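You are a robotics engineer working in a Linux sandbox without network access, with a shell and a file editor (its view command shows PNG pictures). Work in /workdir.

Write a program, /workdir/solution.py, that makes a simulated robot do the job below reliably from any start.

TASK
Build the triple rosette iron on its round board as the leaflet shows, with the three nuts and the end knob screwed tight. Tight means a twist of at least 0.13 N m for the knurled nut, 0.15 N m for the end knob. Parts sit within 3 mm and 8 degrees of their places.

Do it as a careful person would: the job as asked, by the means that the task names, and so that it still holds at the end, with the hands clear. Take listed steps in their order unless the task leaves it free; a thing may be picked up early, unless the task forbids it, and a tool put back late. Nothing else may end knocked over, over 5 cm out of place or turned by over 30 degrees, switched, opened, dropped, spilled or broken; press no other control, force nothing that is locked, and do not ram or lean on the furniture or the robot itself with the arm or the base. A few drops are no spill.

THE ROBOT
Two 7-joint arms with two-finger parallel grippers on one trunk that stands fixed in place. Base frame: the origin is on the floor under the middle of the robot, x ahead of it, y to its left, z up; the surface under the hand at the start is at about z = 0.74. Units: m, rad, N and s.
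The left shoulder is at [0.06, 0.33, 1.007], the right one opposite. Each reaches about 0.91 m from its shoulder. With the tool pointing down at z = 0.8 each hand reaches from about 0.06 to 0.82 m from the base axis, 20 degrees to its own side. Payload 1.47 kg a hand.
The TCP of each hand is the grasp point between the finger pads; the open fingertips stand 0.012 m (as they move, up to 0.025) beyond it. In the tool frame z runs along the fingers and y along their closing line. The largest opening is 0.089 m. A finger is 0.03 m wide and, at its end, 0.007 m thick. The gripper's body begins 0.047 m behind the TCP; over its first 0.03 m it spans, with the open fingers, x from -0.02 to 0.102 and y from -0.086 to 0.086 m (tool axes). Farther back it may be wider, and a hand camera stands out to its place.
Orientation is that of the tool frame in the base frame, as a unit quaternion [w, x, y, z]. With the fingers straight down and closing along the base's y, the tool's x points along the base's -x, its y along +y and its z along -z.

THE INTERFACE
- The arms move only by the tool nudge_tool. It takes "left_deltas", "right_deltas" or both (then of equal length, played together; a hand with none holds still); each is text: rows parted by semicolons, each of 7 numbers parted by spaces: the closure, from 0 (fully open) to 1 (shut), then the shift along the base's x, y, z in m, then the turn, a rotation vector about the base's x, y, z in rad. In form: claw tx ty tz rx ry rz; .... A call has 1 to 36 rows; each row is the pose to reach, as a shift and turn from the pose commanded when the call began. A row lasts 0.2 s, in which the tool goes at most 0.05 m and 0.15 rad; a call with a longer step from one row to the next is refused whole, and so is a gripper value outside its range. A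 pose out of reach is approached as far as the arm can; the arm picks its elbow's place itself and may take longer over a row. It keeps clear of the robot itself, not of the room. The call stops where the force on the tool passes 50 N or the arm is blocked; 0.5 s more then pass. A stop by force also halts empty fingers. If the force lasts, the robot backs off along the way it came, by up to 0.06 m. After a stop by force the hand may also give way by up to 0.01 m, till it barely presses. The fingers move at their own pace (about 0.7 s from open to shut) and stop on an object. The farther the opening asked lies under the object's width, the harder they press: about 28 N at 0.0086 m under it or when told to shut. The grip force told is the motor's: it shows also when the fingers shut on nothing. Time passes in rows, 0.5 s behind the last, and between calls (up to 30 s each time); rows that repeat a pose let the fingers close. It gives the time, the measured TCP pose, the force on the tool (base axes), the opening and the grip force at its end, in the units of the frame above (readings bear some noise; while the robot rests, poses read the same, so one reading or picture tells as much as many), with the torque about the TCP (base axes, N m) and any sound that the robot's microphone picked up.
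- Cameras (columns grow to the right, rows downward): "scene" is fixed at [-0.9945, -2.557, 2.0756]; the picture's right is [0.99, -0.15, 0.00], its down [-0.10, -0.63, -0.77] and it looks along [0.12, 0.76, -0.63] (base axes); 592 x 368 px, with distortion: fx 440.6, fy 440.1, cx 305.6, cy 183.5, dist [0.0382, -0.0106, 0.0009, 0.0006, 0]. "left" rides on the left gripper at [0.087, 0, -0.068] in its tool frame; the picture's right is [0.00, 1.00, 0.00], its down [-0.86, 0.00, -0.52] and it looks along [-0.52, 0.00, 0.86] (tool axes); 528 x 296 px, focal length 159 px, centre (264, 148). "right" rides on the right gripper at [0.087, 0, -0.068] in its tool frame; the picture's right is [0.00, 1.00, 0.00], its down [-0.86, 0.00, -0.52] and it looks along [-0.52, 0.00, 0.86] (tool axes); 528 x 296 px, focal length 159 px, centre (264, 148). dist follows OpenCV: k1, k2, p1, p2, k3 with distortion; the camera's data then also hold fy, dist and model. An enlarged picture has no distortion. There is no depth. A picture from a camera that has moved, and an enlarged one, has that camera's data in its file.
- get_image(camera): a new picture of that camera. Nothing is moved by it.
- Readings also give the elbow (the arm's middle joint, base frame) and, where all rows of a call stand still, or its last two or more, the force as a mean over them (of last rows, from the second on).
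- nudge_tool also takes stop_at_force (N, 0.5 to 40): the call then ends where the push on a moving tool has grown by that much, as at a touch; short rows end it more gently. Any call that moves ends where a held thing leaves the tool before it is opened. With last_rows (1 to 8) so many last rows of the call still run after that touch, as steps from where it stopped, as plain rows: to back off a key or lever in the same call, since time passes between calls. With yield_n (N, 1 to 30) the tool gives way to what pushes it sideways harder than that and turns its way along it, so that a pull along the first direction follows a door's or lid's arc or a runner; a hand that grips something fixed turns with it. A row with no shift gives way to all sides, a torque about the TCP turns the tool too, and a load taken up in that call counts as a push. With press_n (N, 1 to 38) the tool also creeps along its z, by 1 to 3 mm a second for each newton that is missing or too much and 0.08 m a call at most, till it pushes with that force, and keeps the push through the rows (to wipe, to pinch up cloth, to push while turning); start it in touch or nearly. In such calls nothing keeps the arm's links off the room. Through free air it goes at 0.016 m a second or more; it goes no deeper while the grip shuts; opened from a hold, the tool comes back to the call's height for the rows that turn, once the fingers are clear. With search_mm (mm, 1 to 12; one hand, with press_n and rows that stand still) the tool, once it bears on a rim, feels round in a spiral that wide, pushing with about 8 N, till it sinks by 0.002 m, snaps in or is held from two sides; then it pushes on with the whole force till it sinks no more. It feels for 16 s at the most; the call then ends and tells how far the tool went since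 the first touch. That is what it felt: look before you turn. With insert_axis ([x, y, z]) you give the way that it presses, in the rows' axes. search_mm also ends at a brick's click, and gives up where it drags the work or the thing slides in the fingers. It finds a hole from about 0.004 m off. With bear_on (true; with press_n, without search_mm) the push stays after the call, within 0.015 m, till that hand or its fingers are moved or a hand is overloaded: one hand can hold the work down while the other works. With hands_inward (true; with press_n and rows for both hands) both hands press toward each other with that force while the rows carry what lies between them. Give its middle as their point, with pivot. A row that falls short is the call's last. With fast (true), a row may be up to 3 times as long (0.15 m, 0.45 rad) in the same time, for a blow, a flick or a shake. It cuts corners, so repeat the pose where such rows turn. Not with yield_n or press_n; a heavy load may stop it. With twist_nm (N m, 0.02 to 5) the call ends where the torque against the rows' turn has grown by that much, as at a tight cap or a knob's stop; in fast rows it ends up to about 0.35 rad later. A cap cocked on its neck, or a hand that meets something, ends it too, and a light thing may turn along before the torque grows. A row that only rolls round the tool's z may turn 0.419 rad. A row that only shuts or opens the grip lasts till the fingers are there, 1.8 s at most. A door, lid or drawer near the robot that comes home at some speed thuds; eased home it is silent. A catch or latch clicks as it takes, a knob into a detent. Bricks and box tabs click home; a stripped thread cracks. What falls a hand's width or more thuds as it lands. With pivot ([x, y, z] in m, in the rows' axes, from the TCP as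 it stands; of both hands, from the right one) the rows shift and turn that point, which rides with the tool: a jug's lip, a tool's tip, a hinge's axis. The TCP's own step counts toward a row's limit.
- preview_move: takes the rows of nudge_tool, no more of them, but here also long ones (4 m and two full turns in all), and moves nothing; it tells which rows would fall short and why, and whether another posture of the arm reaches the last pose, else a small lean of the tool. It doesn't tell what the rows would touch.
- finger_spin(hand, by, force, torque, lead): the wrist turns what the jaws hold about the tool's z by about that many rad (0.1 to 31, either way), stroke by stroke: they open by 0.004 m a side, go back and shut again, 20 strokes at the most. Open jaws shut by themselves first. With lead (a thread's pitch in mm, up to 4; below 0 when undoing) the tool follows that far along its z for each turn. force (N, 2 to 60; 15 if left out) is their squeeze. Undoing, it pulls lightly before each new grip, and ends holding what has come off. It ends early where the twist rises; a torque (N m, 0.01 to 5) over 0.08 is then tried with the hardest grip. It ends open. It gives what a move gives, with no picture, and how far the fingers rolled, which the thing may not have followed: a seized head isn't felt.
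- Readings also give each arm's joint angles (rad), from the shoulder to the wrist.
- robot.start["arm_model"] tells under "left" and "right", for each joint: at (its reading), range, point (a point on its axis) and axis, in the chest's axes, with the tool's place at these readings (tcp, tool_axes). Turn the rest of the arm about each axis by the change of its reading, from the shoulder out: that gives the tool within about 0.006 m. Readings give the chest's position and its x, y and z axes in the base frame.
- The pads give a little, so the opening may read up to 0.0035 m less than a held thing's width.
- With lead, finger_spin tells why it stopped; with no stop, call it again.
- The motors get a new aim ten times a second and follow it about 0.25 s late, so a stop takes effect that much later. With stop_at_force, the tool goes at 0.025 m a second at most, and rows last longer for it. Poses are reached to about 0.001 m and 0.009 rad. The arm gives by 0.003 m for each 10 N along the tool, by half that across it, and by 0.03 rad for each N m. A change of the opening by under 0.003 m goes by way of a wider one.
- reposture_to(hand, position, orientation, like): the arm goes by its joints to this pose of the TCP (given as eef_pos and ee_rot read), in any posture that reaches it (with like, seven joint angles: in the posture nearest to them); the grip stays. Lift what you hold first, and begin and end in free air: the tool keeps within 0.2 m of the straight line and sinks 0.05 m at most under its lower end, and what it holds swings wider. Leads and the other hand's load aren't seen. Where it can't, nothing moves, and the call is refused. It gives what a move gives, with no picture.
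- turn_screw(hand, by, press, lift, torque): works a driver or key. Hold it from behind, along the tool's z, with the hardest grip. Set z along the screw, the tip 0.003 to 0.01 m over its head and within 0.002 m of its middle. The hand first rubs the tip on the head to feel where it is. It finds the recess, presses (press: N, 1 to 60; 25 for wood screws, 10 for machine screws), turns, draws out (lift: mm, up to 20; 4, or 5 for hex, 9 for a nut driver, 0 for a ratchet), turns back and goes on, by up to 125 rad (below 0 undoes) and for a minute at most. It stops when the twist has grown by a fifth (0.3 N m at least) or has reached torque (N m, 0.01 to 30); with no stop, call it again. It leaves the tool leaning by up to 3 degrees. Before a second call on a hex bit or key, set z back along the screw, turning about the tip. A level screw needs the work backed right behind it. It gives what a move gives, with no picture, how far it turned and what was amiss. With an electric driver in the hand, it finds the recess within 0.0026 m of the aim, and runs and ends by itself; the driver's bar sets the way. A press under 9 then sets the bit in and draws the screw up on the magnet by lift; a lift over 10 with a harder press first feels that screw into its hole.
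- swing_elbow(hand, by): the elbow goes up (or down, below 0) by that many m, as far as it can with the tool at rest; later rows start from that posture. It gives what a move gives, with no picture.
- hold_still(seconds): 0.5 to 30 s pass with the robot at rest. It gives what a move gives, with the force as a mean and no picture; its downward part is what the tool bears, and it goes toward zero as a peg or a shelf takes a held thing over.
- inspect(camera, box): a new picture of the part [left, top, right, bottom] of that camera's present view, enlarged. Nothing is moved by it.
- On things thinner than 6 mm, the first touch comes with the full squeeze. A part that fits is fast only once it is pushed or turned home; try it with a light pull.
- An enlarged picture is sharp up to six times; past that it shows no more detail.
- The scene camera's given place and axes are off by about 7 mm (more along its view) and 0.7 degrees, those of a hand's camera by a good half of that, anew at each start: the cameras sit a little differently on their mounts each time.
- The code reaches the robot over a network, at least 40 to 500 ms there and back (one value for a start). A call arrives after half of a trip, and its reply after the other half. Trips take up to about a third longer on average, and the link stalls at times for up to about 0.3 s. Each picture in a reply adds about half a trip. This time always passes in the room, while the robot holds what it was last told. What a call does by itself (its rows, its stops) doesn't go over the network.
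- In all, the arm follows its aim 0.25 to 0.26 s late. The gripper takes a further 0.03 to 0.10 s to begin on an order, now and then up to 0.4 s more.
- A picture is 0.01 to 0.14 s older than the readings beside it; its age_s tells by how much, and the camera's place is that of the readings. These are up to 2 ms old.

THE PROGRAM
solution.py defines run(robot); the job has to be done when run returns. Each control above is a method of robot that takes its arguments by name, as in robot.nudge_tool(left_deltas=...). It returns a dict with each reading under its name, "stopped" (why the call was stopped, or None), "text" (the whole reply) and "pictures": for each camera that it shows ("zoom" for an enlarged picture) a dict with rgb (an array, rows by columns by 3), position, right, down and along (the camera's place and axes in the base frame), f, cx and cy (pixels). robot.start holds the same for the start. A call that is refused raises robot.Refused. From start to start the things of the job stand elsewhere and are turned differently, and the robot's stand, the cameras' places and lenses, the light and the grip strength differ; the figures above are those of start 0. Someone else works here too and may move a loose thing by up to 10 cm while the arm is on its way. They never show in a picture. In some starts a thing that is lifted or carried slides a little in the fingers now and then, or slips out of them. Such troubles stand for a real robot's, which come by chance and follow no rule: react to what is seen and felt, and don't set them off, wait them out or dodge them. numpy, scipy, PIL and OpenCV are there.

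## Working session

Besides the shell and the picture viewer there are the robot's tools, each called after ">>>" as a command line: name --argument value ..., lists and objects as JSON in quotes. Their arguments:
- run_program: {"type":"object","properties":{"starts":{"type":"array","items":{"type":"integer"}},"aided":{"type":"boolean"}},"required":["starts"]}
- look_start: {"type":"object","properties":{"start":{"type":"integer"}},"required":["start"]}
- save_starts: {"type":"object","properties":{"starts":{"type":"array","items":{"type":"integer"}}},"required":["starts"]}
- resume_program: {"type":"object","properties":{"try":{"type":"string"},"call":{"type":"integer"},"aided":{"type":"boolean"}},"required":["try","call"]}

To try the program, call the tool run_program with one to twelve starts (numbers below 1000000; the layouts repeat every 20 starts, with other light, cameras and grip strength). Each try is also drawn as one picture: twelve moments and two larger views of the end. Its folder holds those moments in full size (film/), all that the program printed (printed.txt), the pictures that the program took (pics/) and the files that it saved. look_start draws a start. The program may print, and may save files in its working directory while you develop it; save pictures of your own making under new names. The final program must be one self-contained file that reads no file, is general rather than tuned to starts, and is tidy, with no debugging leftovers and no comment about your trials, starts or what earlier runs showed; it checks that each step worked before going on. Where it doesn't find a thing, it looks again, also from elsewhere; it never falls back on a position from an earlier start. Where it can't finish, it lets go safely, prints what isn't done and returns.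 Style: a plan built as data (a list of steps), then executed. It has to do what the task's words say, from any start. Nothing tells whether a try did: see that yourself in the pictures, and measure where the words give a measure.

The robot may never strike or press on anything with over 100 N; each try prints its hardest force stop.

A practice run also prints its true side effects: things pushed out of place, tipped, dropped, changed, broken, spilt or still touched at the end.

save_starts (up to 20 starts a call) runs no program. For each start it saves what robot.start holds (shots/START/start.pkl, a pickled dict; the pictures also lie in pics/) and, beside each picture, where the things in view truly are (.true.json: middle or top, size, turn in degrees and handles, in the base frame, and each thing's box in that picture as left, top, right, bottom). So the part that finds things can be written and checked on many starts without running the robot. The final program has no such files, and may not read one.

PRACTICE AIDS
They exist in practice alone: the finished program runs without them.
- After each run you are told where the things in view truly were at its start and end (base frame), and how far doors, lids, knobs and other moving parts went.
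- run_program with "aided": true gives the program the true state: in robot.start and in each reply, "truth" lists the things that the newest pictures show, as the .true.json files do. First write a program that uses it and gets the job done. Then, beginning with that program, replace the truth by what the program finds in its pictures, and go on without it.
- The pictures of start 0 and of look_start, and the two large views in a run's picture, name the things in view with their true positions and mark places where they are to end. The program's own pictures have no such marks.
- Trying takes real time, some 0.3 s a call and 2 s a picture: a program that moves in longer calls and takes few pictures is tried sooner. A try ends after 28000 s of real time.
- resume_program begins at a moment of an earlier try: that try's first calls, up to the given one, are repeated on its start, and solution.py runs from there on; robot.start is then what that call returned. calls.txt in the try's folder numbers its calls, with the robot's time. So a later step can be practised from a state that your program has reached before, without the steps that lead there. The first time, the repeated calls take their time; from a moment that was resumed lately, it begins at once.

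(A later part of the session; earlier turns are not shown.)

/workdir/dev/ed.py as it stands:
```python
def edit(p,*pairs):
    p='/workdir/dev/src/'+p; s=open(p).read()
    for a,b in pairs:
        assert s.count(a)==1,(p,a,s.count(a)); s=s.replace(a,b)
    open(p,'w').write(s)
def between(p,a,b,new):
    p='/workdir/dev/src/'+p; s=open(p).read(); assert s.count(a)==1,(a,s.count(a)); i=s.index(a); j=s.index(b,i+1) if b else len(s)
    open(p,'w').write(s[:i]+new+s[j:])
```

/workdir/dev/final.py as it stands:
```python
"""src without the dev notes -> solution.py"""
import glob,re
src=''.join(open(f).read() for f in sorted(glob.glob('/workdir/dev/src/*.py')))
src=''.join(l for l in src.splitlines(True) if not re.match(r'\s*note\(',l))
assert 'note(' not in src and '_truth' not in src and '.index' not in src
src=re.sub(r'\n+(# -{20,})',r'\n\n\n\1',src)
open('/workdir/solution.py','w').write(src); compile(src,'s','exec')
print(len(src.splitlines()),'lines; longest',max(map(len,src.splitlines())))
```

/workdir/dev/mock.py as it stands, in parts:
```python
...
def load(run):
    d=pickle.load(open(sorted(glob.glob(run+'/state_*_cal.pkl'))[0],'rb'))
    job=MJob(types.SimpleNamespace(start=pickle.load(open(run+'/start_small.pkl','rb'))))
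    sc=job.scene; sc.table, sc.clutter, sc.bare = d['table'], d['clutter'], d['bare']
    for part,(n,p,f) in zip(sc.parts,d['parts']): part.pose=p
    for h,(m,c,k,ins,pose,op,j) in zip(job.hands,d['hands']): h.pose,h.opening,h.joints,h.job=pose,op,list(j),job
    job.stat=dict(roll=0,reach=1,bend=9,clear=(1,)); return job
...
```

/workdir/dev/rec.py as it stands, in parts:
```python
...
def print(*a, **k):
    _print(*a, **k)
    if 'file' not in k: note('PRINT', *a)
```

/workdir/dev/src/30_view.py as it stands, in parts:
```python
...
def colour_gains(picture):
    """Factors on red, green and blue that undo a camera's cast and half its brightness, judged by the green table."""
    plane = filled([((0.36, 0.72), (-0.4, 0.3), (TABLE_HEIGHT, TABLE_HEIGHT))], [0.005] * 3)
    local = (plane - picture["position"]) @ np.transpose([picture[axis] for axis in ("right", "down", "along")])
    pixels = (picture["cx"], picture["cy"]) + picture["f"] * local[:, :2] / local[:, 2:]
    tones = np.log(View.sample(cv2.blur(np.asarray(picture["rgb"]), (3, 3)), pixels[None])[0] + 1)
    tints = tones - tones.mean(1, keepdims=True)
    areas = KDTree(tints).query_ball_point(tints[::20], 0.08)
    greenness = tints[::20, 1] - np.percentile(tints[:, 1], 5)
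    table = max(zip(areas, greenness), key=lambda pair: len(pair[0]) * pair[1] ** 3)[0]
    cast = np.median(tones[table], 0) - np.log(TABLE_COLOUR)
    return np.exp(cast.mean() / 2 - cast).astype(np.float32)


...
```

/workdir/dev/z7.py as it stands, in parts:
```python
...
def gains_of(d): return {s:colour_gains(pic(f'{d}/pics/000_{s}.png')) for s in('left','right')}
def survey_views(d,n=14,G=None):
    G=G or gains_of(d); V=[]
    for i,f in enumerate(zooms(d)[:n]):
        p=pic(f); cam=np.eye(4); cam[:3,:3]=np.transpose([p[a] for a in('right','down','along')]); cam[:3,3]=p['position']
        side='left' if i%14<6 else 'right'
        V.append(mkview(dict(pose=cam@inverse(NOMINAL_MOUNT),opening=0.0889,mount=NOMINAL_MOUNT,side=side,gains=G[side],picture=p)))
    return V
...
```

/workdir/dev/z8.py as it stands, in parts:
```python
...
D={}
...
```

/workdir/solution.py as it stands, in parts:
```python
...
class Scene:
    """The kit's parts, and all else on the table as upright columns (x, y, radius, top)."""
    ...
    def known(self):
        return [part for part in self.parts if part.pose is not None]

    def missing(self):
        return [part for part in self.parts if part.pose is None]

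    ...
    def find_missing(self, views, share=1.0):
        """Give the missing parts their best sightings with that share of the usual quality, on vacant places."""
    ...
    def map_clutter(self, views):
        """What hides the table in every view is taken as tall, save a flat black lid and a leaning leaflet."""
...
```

```bash
cd /workdir/dev; python - <<'E'
from ed import *
edit('30_view.py',
('''    greenness = tints[::20, 1] - np.percentile(tints[:, 1], 5)
    table = max(zip(areas, greenness), key=lambda pair: len(pair[0]) * pair[1] ** 3)[0]
''','''    sizes, greenness = np.array([len(area) for area in areas]), tints[::20, 1] - np.percentile(tints[:, 1], 5)
    table = areas[np.where(sizes > 0.4 * sizes.max(), sizes * greenness ** 3, -np.inf).argmax()]
'''))
E
python final.py; diff solution_041.py ../solution.py; cp ../solution.py solution_042.py; cat > z9.py <<'E'
from z8 import *
G=np.array([list(gains_of(d).values()) for d in D.values()]).reshape(-1,3); print(G.min(0),G.max(0))
d='../runs/041_start446'; print(gains_of(d)); V=survey_views(d)
sc=Scene(0.74); sc.find_missing(V); sc.map_clutter(V); print([p.shape.name for p in sc.missing()], len(sc.clutter),[(p.shape.name,p.pose[:2,3].round(3).tolist()) for p in sc.known()])
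E
timeout 100 python z9.py; stat -c '%y %n' ../runs/04[01]_*/printed.txt | cut -c12-19,36- | sort | awk '{printf "%s %s; ", $1, substr($2,18,3)}'; echo; stat -c '%y %n' ../runs/041_*/solution.py | cut -c12-19 | sort | xargs
```

```text
1944 lines; longest 123
380,381c380,381
<     greenness = tints[::20, 1] - np.percentile(tints[:, 1], 5)
<     table = max(zip(areas, greenness), key=lambda pair: len(pair[0]) * pair[1] ** 3)[0]
---
>     sizes, greenness = np.array([len(area) for area in areas]), tints[::20, 1] - np.percentile(tints[:, 1], 5)
>     table = areas[np.where(sizes > 0.4 * sizes.max(), sizes * greenness ** 3, -np.inf).argmax()]
[0.835 0.851 0.774] [1.267 1.168 1.339]
{'left': array([0.949, 0.921, 0.873], dtype=float32), 'right': array([1.106, 1.035, 1.004], dtype=float32)}
[] 1866 [('board', [0.608, 0.039]), ('heart mould', [0.758, 0.306]), ('flower mould', [0.506, 0.201]), ('clover mould', [0.626, 0.215]), ('stem', [0.673, -0.274]), ('nut', [0.39, -0.047]), ('nut', [0.422, 0.113]), ('nut', [0.438, -0.004]), ('heat guard', [0.536, -0.148]), ('wooden grip', [0.46, -0.136]), ('end knob', [0.503, -0.268])]
19:22:01 436; 19:22:21 440; 19:22:57 431; 19:23:21 442; 19:24:18 441; 19:24:59 437; 19:25:10 438; 19:25:17 435; 19:26:20 443; 19:26:34 439; 19:32:34 434; 19:38:13 444; 20:21:05 446; 20:41:17 445; 20:41:17 450; 20:41:30 464; 20:41:59 454; 20:42:12 448; 20:42:12 451; 20:43:25 449; 20:44:14 452; 20:45:45 447; 20:47:19 453; 20:47:41 461; 
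20:02:05 20:02:06 20:02:06 20:02:06 20:02:46 20:02:47 20:02:49 20:02:49 20:03:31 20:03:31 20:03:33 20:03:35
```

>>> run_program --starts '[446,455,457,459,462,463]'

```text
start 446: the program ran to its end; ended at 1301 s after 502 calls; force stops 0; side effects: none; picture: runs/042_start446/film.png
truly, at the start (base frame, m): rosette board middle [0.605, 0.037, 0.754], turned -90.0 degrees; heart batter mould middle [0.751, 0.305, 0.759], turned -97.0 degrees; flower batter mould middle [0.502, 0.199, 0.759], turned 2.0 degrees; clover batter mould middle [0.623, 0.213, 0.759], turned -78.0 degrees; three-armed stem middle [0.676, -0.26, 0.812], turned 7.0 degrees; heat guard middle [0.539, -0.145, 0.747], turned 38.0 degrees; wooden grip middle [0.464, -0.133, 0.78], turned 19.0 degrees; knurled nut middle [0.418, 0.111, 0.747], turned -82.0 degrees; knurled nut middle [0.442, 0.0, 0.747], turned 68.0 degrees; knurled nut middle [0.387, -0.05, 0.747], turned 51.0 degrees; end knob middle [0.507, -0.265, 0.75], turned -68.0 degrees; piston rod middle [0.555, -0.408, 0.798], turned 90.0 degrees; pump spring middle [0.635, -0.41, 0.762], turned 90.0 degrees; pump body middle [0.645, -0.53, 0.806], turned -90.0 degrees; pump lid middle [0.535, -0.53, 0.751], turned -90.0 degrees; guide bush middle [0.42, -0.59, 0.751], turned 90.0 degrees
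truly, at the end (base frame, m): rosette board middle [0.606, 0.036, 0.754], turned -91.0 degrees; heart batter mould middle [0.658, 0.036, 0.78], turned -92.0 degrees; flower batter mould middle [0.581, 0.083, 0.78], turned -30.0 degrees; clover batter mould middle [0.58, -0.009, 0.78], turned -92.0 degrees; three-armed stem middle [0.601, 0.048, 0.857], turned 29.0 degrees; heat guard middle [0.608, 0.037, 0.834], turned -56.0 degrees; wooden grip middle [0.608, 0.037, 0.881], turned 33.0 degrees; knurled nut middle [0.581, 0.083, 0.796], turned -84.0 degrees; knurled nut middle [0.661, 0.036, 0.796], turned -45.0 degrees; knurled nut middle [0.58, -0.009, 0.796], turned 29.0 degrees; end knob middle [0.607, 0.037, 0.931], turned -6.0 degrees; guide bush middle [0.42, -0.59, 0.751], turned 90.0 degrees; wheel spacer middle [0.475, 0.57, 0.745], turned 134.0 degrees; thumb nut middle [0.53, 0.505, 0.75], turned 90.0 degrees; wheel spacer middle [0.475, 0.63, 0.745], turned 123.0 degrees; pump lid middle [0.535, -0.53, 0.751], turned -90.0 degrees
done: find the parts
done: calibrate the hand cameras on the board
done: set the heart mould in its outline
done: set the flower mould in its outline
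done: set the clover mould in its outline
done: set the stem over the three studs
done: screw a nut tight on the heart mould's stud
done: screw a nut tight on the flower mould's stud
done: screw a nut tight on the clover mould's stud
done: tighten the heart mould's nut again if it was disturbed
done: tighten the flower mould's nut again if it was disturbed
done: tighten the clover mould's nut again if it was disturbed
done: slide the heat guard down the rod
done: slide the wooden grip down the rod
done: screw the end knob tight on the rod

start 455: the program ran to its end; ended at 1696 s after 625 calls; force stops 0; side effects: none; picture: runs/042_start455/film.png
truly, at the start (base frame, m): rosette board middle [0.466, -0.087, 0.754], turned -72.0 degrees; heart batter mould middle [0.269, -0.012, 0.759], turned -80.0 degrees; flower batter mould middle [0.343, 0.095, 0.759], turned 122.0 degrees; clover batter mould middle [0.506, 0.173, 0.759], turned -48.0 degrees; three-armed stem middle [0.485, -0.355, 0.812], turned -172.0 degrees; heat guard middle [0.389, -0.256, 0.747], turned -5.0 degrees; wooden grip middle [0.362, -0.411, 0.78], turned 86.0 degrees; knurled nut middle [0.416, 0.117, 0.747], turned -113.0 degrees; knurled nut middle [0.308, -0.154, 0.747], turned 95.0 degrees; knurled nut middle [0.263, -0.102, 0.747], turned 48.0 degrees; end knob middle [0.297, -0.399, 0.75], turned 59.0 degrees; piston rod middle [0.405, -0.508, 0.798], turned 90.0 degrees; pump spring middle [0.485, -0.51, 0.762], turned 90.0 degrees; rosette iron leaflet middle [0.751, -0.066, 0.873], turned -94.0 degrees; pump body middle [0.495, -0.63, 0.806], turned -90.0 degrees; pump lid middle [0.385, -0.63, 0.751], turned -90.0 degrees
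truly, at the end (base frame, m): rosette board middle [0.466, -0.087, 0.754], turned -73.0 degrees; heart batter mould middle [0.516, -0.072, 0.78], turned -72.0 degrees; flower batter mould middle [0.428, -0.051, 0.78], turned 109.0 degrees; clover batter mould middle [0.455, -0.14, 0.78], turned -72.0 degrees; three-armed stem middle [0.464, -0.099, 0.857], turned 168.0 degrees; heat guard middle [0.467, -0.088, 0.834], turned 23.0 degrees; wooden grip middle [0.467, -0.088, 0.881], turned 67.0 degrees; knurled nut middle [0.519, -0.071, 0.796], turned 144.0 degrees; knurled nut middle [0.428, -0.051, 0.796], turned 82.0 degrees; knurled nut middle [0.455, -0.14, 0.796], turned 1.0 degrees; end knob middle [0.467, -0.087, 0.931], turned 92.0 degrees; docker frame middle [0.45, 0.574, 0.842], turned -90.0 degrees; piston rod middle [0.405, -0.508, 0.798], turned 90.0 degrees; wheel spacer middle [0.325, 0.47, 0.745], turned 134.0 degrees; wheel spacer middle [0.325, 0.53, 0.745], turned 123.0 degrees; thumb nut middle [0.38, 0.405, 0.75], turned 90.0 degrees
done: find the parts
done: calibrate the hand cameras on the board
set the heart mould in its outline: the heart mould is not where it was
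set the heart mould in its outline: the heart mould is not where it was
set the heart mould in its outline: the heart mould is not where it was
done: set the heart mould in its outline
done: set the flower mould in its outline
done: set the clover mould in its outline
done: set the stem over the three studs
done: screw a nut tight on the heart mould's stud
done: screw a nut tight on the flower mould's stud
done: screw a nut tight on the clover mould's stud
done: tighten the heart mould's nut again if it was disturbed
done: tighten the flower mould's nut again if it was disturbed
done: tighten the clover mould's nut again if it was disturbed
done: slide the heat guard down the rod
slide the wooden grip down the rod: the wooden grip is not where it was
done: slide the wooden grip down the rod
done: screw the end knob tight on the rod

start 457: the program ran to its end; ended at 1584 s after 572 calls; force stops 0; side effects: none; picture: runs/042_start457/film.png
truly, at the start (base frame, m): rosette board middle [0.545, -0.074, 0.754], turned -79.0 degrees; heart batter mould middle [0.548, 0.104, 0.759], turned -84.0 degrees; flower batter mould middle [0.492, 0.206, 0.759], turned -87.0 degrees; clover batter mould middle [0.644, 0.188, 0.759], turned 99.0 degrees; three-armed stem middle [0.637, -0.316, 0.812], turned -102.0 degrees; heat guard middle [0.461, -0.26, 0.747], turned -112.0 degrees; wooden grip middle [0.417, -0.334, 0.78], turned 64.0 degrees; knurled nut middle [0.372, 0.068, 0.747], turned 97.0 degrees; knurled nut middle [0.336, -0.081, 0.747], turned 34.0 degrees; knurled nut middle [0.33, -0.316, 0.747], turned 2.0 degrees; end knob middle [0.581, -0.446, 0.75], turned -34.0 degrees; thumb nut middle [0.48, 0.405, 0.75], turned 90.0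 degrees; piston rod middle [0.505, -0.508, 0.798], turned 90.0 degrees; end bush middle [0.55, 0.405, 0.745], turned 101.0 degrees; end bush middle [0.62, 0.405, 0.745], turned 90.0 degrees; pump spring middle [0.585, -0.51, 0.762], turned 90.0 degrees
truly, at the end (base frame, m): rosette board middle [0.545, -0.074, 0.754], turned -80.0 degrees; heart batter mould middle [0.597, -0.065, 0.78], turned -80.0 degrees; flower batter mould middle [0.512, -0.032, 0.78], turned -140.0 degrees; clover batter mould middle [0.527, -0.124, 0.78], turned 102.0 degrees; three-armed stem middle [0.558, -0.072, 0.857], turned -81.0 degrees; heat guard middle [0.547, -0.074, 0.834], turned -113.0 degrees; wooden grip middle [0.547, -0.073, 0.881], turned 110.0 degrees; knurled nut middle [0.6, -0.065, 0.796], turned -1.0 degrees; knurled nut middle [0.512, -0.032, 0.796], turned 74.0 degrees; knurled nut middle [0.527, -0.124, 0.796], turned 100.0 degrees; end knob middle [0.546, -0.074, 0.931], turned -98.0 degrees; docker frame middle [0.55, 0.574, 0.842], turned -90.0 degrees; wheel spacer middle [0.425, 0.47, 0.745], turned 134.0 degrees; wheel spacer middle [0.425, 0.53, 0.745], turned 123.0 degrees; piston rod middle [0.505, -0.508, 0.798], turned 90.0 degrees; wheel spacer middle [0.425, 0.59, 0.745], turned 112.0 degrees
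done: find the parts
done: calibrate the hand cameras on the board
done: set the heart mould in its outline
done: set the flower mould in its outline
done: set the clover mould in its outline
done: set the stem over the three studs
done: screw a nut tight on the heart mould's stud
done: screw a nut tight on the flower mould's stud
done: screw a nut tight on the clover mould's stud
done: tighten the heart mould's nut again if it was disturbed
done: tighten the flower mould's nut again if it was disturbed
done: tighten the clover mould's nut again if it was disturbed
slide the heat guard down the rod: the heat guard is not where it was
done: slide the heat guard down the rod
done: slide the wooden grip down the rod
done: screw the end knob tight on the rod

start 459: the program ran to its end; ended at 1366 s after 539 calls; force stops 0; side effects: none; picture: runs/042_start459/film.png
truly, at the start (base frame, m): rosette board middle [0.612, -0.051, 0.754], turned 164.0 degrees; heart batter mould middle [0.382, 0.035, 0.759], turned 78.0 degrees; flower batter mould middle [0.604, 0.224, 0.759], turned -5.0 degrees; clover batter mould middle [0.727, 0.144, 0.759], turned -115.0 degrees; three-armed stem middle [0.473, -0.306, 0.812], turned -94.0 degrees; heat guard middle [0.409, -0.466, 0.747], turned 179.0 degrees; wooden grip middle [0.735, -0.319, 0.78], turned 96.0 degrees; knurled nut middle [0.474, 0.103, 0.747], turned 75.0 degrees; knurled nut middle [0.453, -0.112, 0.747], turned -166.0 degrees; knurled nut middle [0.434, -0.162, 0.747], turned -151.0 degrees; end knob middle [0.628, -0.377, 0.75], turned 92.0 degrees; piston rod middle [0.555, -0.508, 0.798], turned 90.0 degrees; pump spring middle [0.635, -0.51, 0.762], turned 90.0 degrees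; pump lid middle [0.535, -0.63, 0.751], turned -90.0 degrees; pump body middle [0.645, -0.63, 0.806], turned -90.0 degrees; guide bush middle [0.42, -0.69, 0.751], turned 90.0 degrees
truly, at the end (base frame, m): rosette board middle [0.613, -0.051, 0.754], turned 164.0 degrees; heart batter mould middle [0.6, -0.1, 0.78], turned 167.0 degrees; flower batter mould middle [0.666, -0.039, 0.78], turned -17.0 degrees; clover batter mould middle [0.576, -0.014, 0.78], turned -14.0 degrees; three-armed stem middle [0.625, -0.049, 0.857], turned -75.0 degrees; heat guard middle [0.614, -0.053, 0.834], turned -109.0 degrees; wooden grip middle [0.614, -0.052, 0.881], turned 127.0 degrees; knurled nut middle [0.576, -0.014, 0.796], turned 90.0 degrees; knurled nut middle [0.599, -0.103, 0.796], turned -171.0 degrees; knurled nut middle [0.666, -0.039, 0.796], turned -20.0 degrees; end knob middle [0.613, -0.052, 0.931], turned 152.0 degrees; wheel spacer middle [0.475, 0.47, 0.745], turned 134.0 degrees; wheel spacer middle [0.475, 0.53, 0.745], turned 123.0 degrees; docker frame middle [0.6, 0.574, 0.842], turned -90.0 degrees; piston rod middle [0.555, -0.508, 0.798], turned 90.0 degrees; guide bush middle [0.42, -0.69, 0.751], turned 90.0 degrees
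done: find the parts
done: calibrate the hand cameras on the board
done: set the heart mould in its outline
done: set the flower mould in its outline
done: set the clover mould in its outline
done: set the stem over the three studs
done: screw a nut tight on the heart mould's stud
done: screw a nut tight on the flower mould's stud
done: screw a nut tight on the clover mould's stud
done: tighten the heart mould's nut again if it was disturbed
done: tighten the flower mould's nut again if it was disturbed
done: tighten the clover mould's nut again if it was disturbed
done: slide the heat guard down the rod
done: slide the wooden grip down the rod
done: screw the end knob tight on the rod

start 462: the program ran to its end; ended at 1358 s after 530 calls; force stops 0; side effects: none; picture: runs/042_start462/film.png
truly, at the start (base frame, m): rosette board middle [0.541, -0.019, 0.754], turned -84.0 degrees; heart batter mould middle [0.339, 0.149, 0.759], turned -79.0 degrees; flower batter mould middle [0.448, 0.144, 0.759], turned -43.0 degrees; clover batter mould middle [0.461, 0.268, 0.759], turned -24.0 degrees; three-armed stem middle [0.593, -0.217, 0.812], turned -78.0 degrees; heat guard middle [0.362, -0.192, 0.747], turned -81.0 degrees; wooden grip middle [0.584, -0.385, 0.78], turned -134.0 degrees; knurled nut middle [0.278, -0.076, 0.747], turned 79.0 degrees; knurled nut middle [0.382, -0.041, 0.747], turned 96.0 degrees; knurled nut middle [0.477, -0.164, 0.747], turned -37.0 degrees; end knob middle [0.408, -0.391, 0.75], turned 178.0 degrees; piston rod middle [0.455, -0.458, 0.798], turned 90.0 degrees; pump spring middle [0.535, -0.46, 0.762], turned 90.0 degrees; pump body middle [0.545, -0.58, 0.806], turned -90.0 degrees; pump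 lid middle [0.435, -0.58, 0.751], turned -90.0 degrees; guide bush middle [0.32, -0.64, 0.751], turned 90.0 degrees
truly, at the end (base frame, m): rosette board middle [0.539, -0.018, 0.754], turned -85.0 degrees; heart batter mould middle [0.591, -0.014, 0.78], turned -90.0 degrees; flower batter mould middle [0.51, 0.026, 0.78], turned -27.0 degrees; clover batter mould middle [0.516, -0.067, 0.78], turned -85.0 degrees; three-armed stem middle [0.552, -0.018, 0.857], turned -86.0 degrees; heat guard middle [0.541, -0.018, 0.834], turned -47.0 degrees; wooden grip middle [0.541, -0.018, 0.881], turned -112.0 degrees; knurled nut middle [0.51, 0.026, 0.796], turned 112.0 degrees; knurled nut middle [0.594, -0.014, 0.796], turned -161.0 degrees; knurled nut middle [0.516, -0.067, 0.796], turned -22.0 degrees; end knob middle [0.54, -0.018, 0.931], turned -17.0 degrees; docker frame middle [0.5, 0.624, 0.842], turned -90.0 degrees; wheel spacer middle [0.375, 0.52, 0.745], turned 134.0 degrees; piston rod middle [0.455, -0.458, 0.798], turned 90.0 degrees; wheel spacer middle [0.375, 0.58, 0.745], turned 123.0 degrees; thumb nut middle [0.43, 0.455, 0.75], turned 90.0 degrees
done: find the parts
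done: calibrate the hand cameras on the board
done: set the heart mould in its outline
done: set the flower mould in its outline
done: set the clover mould in its outline
done: set the stem over the three studs
done: screw a nut tight on the heart mould's stud
done: screw a nut tight on the flower mould's stud
done: screw a nut tight on the clover mould's stud
done: tighten the heart mould's nut again if it was disturbed
done: tighten the flower mould's nut again if it was disturbed
done: tighten the clover mould's nut again if it was disturbed
done: slide the heat guard down the rod
done: slide the wooden grip down the rod
done: screw the end knob tight on the rod

start 463: the program ran to its end; ended at 1688 s after 610 calls; force stops 0; side effects: none; picture: runs/042_start463/film.png
truly, at the start (base frame, m): rosette board middle [0.604, -0.023, 0.754], turned 103.0 degrees; heart batter mould middle [0.509, 0.234, 0.759], turned -109.0 degrees; flower batter mould middle [0.619, 0.248, 0.759], turned 115.0 degrees; clover batter mould middle [0.782, 0.182, 0.759], turned -69.0 degrees; three-armed stem middle [0.53, -0.351, 0.812], turned -90.0 degrees; heat guard middle [0.413, -0.055, 0.747], turned -50.0 degrees; wooden grip middle [0.508, -0.23, 0.78], turned 82.0 degrees; knurled nut middle [0.429, 0.206, 0.747], turned -18.0 degrees; knurled nut middle [0.427, 0.097, 0.747], turned 12.0 degrees; knurled nut middle [0.597, -0.255, 0.747], turned -70.0 degrees; end knob middle [0.699, -0.233, 0.75], turned -57.0 degrees; piston rod middle [0.555, -0.458, 0.798], turned 90.0 degrees; pump spring middle [0.635, -0.46, 0.762], turned 90.0 degrees; pump lid middle [0.535, -0.58, 0.751], turned -90.0 degrees; rosette iron leaflet middle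 [0.849, -0.113, 0.873], turned -92.0 degrees; pump body middle [0.645, -0.58, 0.806], turned -90.0 degrees
truly, at the end (base frame, m): rosette board middle [0.604, -0.022, 0.754], turned 103.0 degrees; heart batter mould middle [0.555, -0.034, 0.78], turned 106.0 degrees; flower batter mould middle [0.641, -0.062, 0.78], turned 104.0 degrees; clover batter mould middle [0.621, 0.029, 0.78], turned -79.0 degrees; three-armed stem middle [0.607, -0.011, 0.857], turned -17.0 degrees; heat guard middle [0.605, -0.023, 0.834], turned 22.0 degrees; wooden grip middle [0.604, -0.023, 0.881], turned 101.0 degrees; knurled nut middle [0.641, -0.062, 0.796], turned 60.0 degrees; knurled nut middle [0.552, -0.035, 0.796], turned 23.0 degrees; knurled nut middle [0.621, 0.029, 0.796], turned -92.0 degrees; end knob middle [0.604, -0.023, 0.931], turned -132.0 degrees; wheel spacer middle [0.475, 0.52, 0.745], turned 134.0 degrees; guide bush middle [0.42, -0.64, 0.751], turned 90.0 degrees; wheel spacer middle [0.475, 0.58, 0.745], turned 123.0 degrees; docker frame middle [0.6, 0.624, 0.842], turned -90.0 degrees; thumb nut middle [0.53, 0.455, 0.75], turned 90.0 degrees
done: find the parts
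done: calibrate the hand cameras on the board
done: set the heart mould in its outline
done: set the flower mould in its outline
done: set the clover mould in its outline
done: set the stem over the three studs
done: screw a nut tight on the heart mould's stud
screw a nut tight on the flower mould's stud: the nut is not where it was
screw a nut tight on the flower mould's stud: the nut is not where it was
done: screw a nut tight on the flower mould's stud
done: screw a nut tight on the clover mould's stud
done: tighten the heart mould's nut again if it was disturbed
done: tighten the flower mould's nut again if it was disturbed
done: tighten the clover mould's nut again if it was disturbed
done: slide the heat guard down the rod
done: slide the wooden grip down the rod
done: screw the end knob tight on the rod
```

```bash
cd /workdir/dev; cmp ../solution.py ../runs/042_start446/solution.py && echo same; cat > z10.py <<'E'
import glob,json,cv2,numpy as np
ims=[]
def add(f,t):
    im=cv2.resize(cv2.imread(f),(200,112),interpolation=cv2.INTER_AREA); cv2.putText(im,t+' '+f.split('/')[-1][:-9],(3,12),0,0.42,(0,255,255),1); ims.append(im)
Z=lambda d:sorted(glob.glob(f'/workdir/runs/{d}/pics/*_zoom.png'),key=lambda f:int(f.split('/')[-1].split('_')[0]))
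for d in ('041_start453','041_start461','042_start455','042_start457','042_start463'):
    fs=Z(d); J=[json.load(open(f[:-3]+'json')) for f in fs]; W=[j['f']<400 and 1.06<j['position'][2]<1.13 for j in J]; i=55 if '453' in d else 27
    while i<len(fs)-4:
        if all(W[i:i+3]):
            for k in (i-2,i-1,i,i+3): add(fs[k],d[-3:])
            i+=3
        i+=1
fs=Z('041_start453')
for k in (14,15,16,20): add(fs[k],'453')
fs=Z('041_start447')
for k in (-19,-13,-10,-4): add(fs[k],'447')
while len(ims)%8: ims.append(0*ims[0])
cv2.imwrite('t.png',np.vstack([np.hstack(ims[i:i+8]) for i in range(0,len(ims),8)]))
E
timeout 30 python z10.py
```

```text
same
```

View /workdir/dev/t.png

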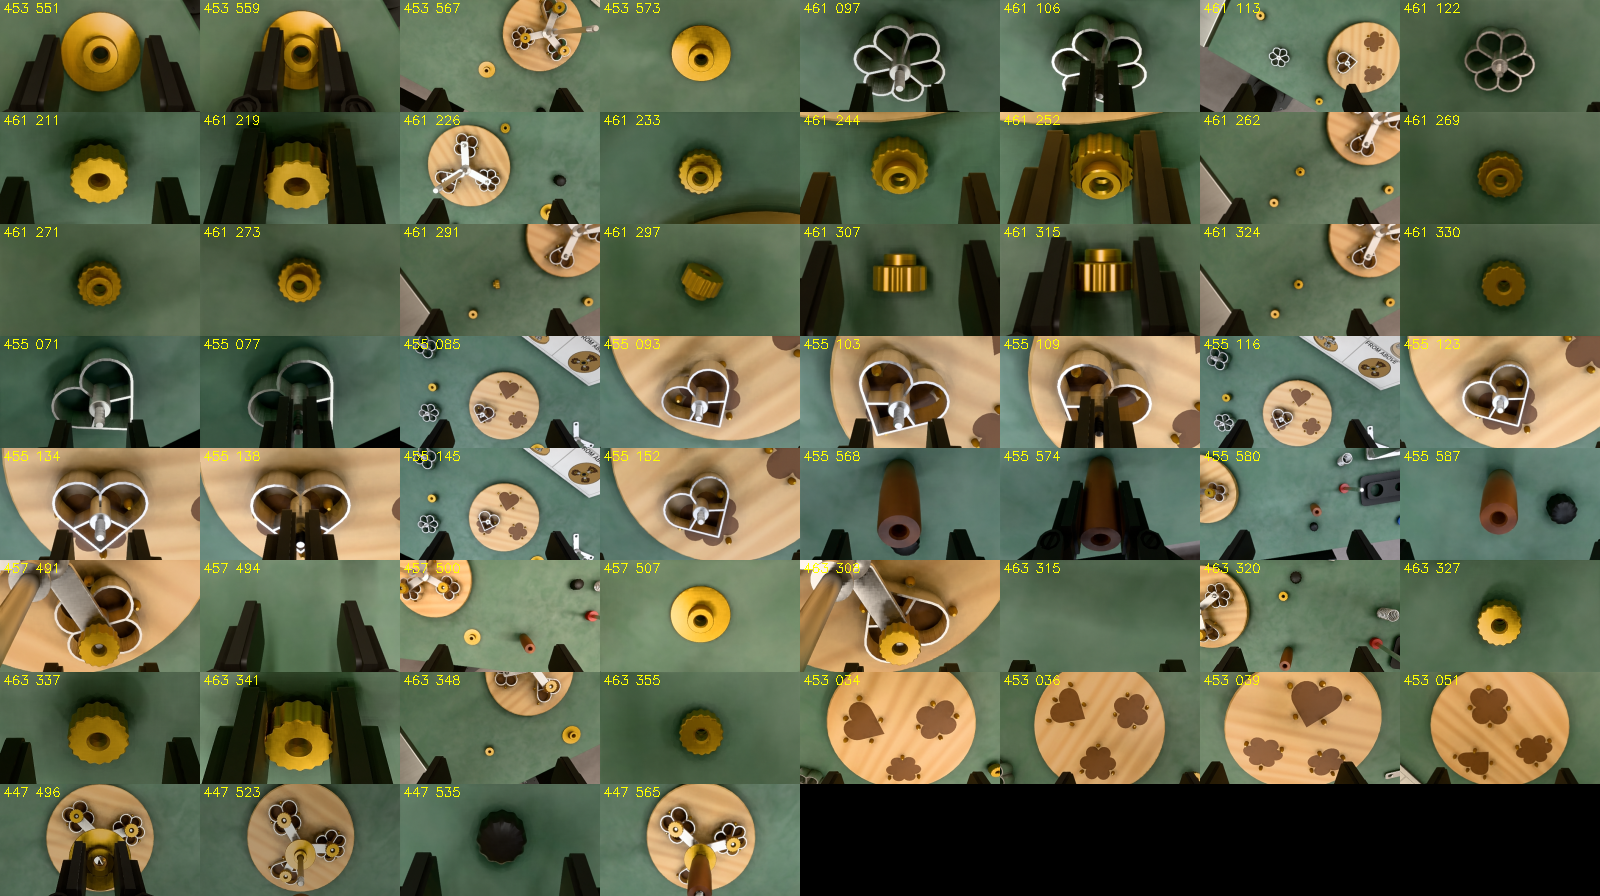

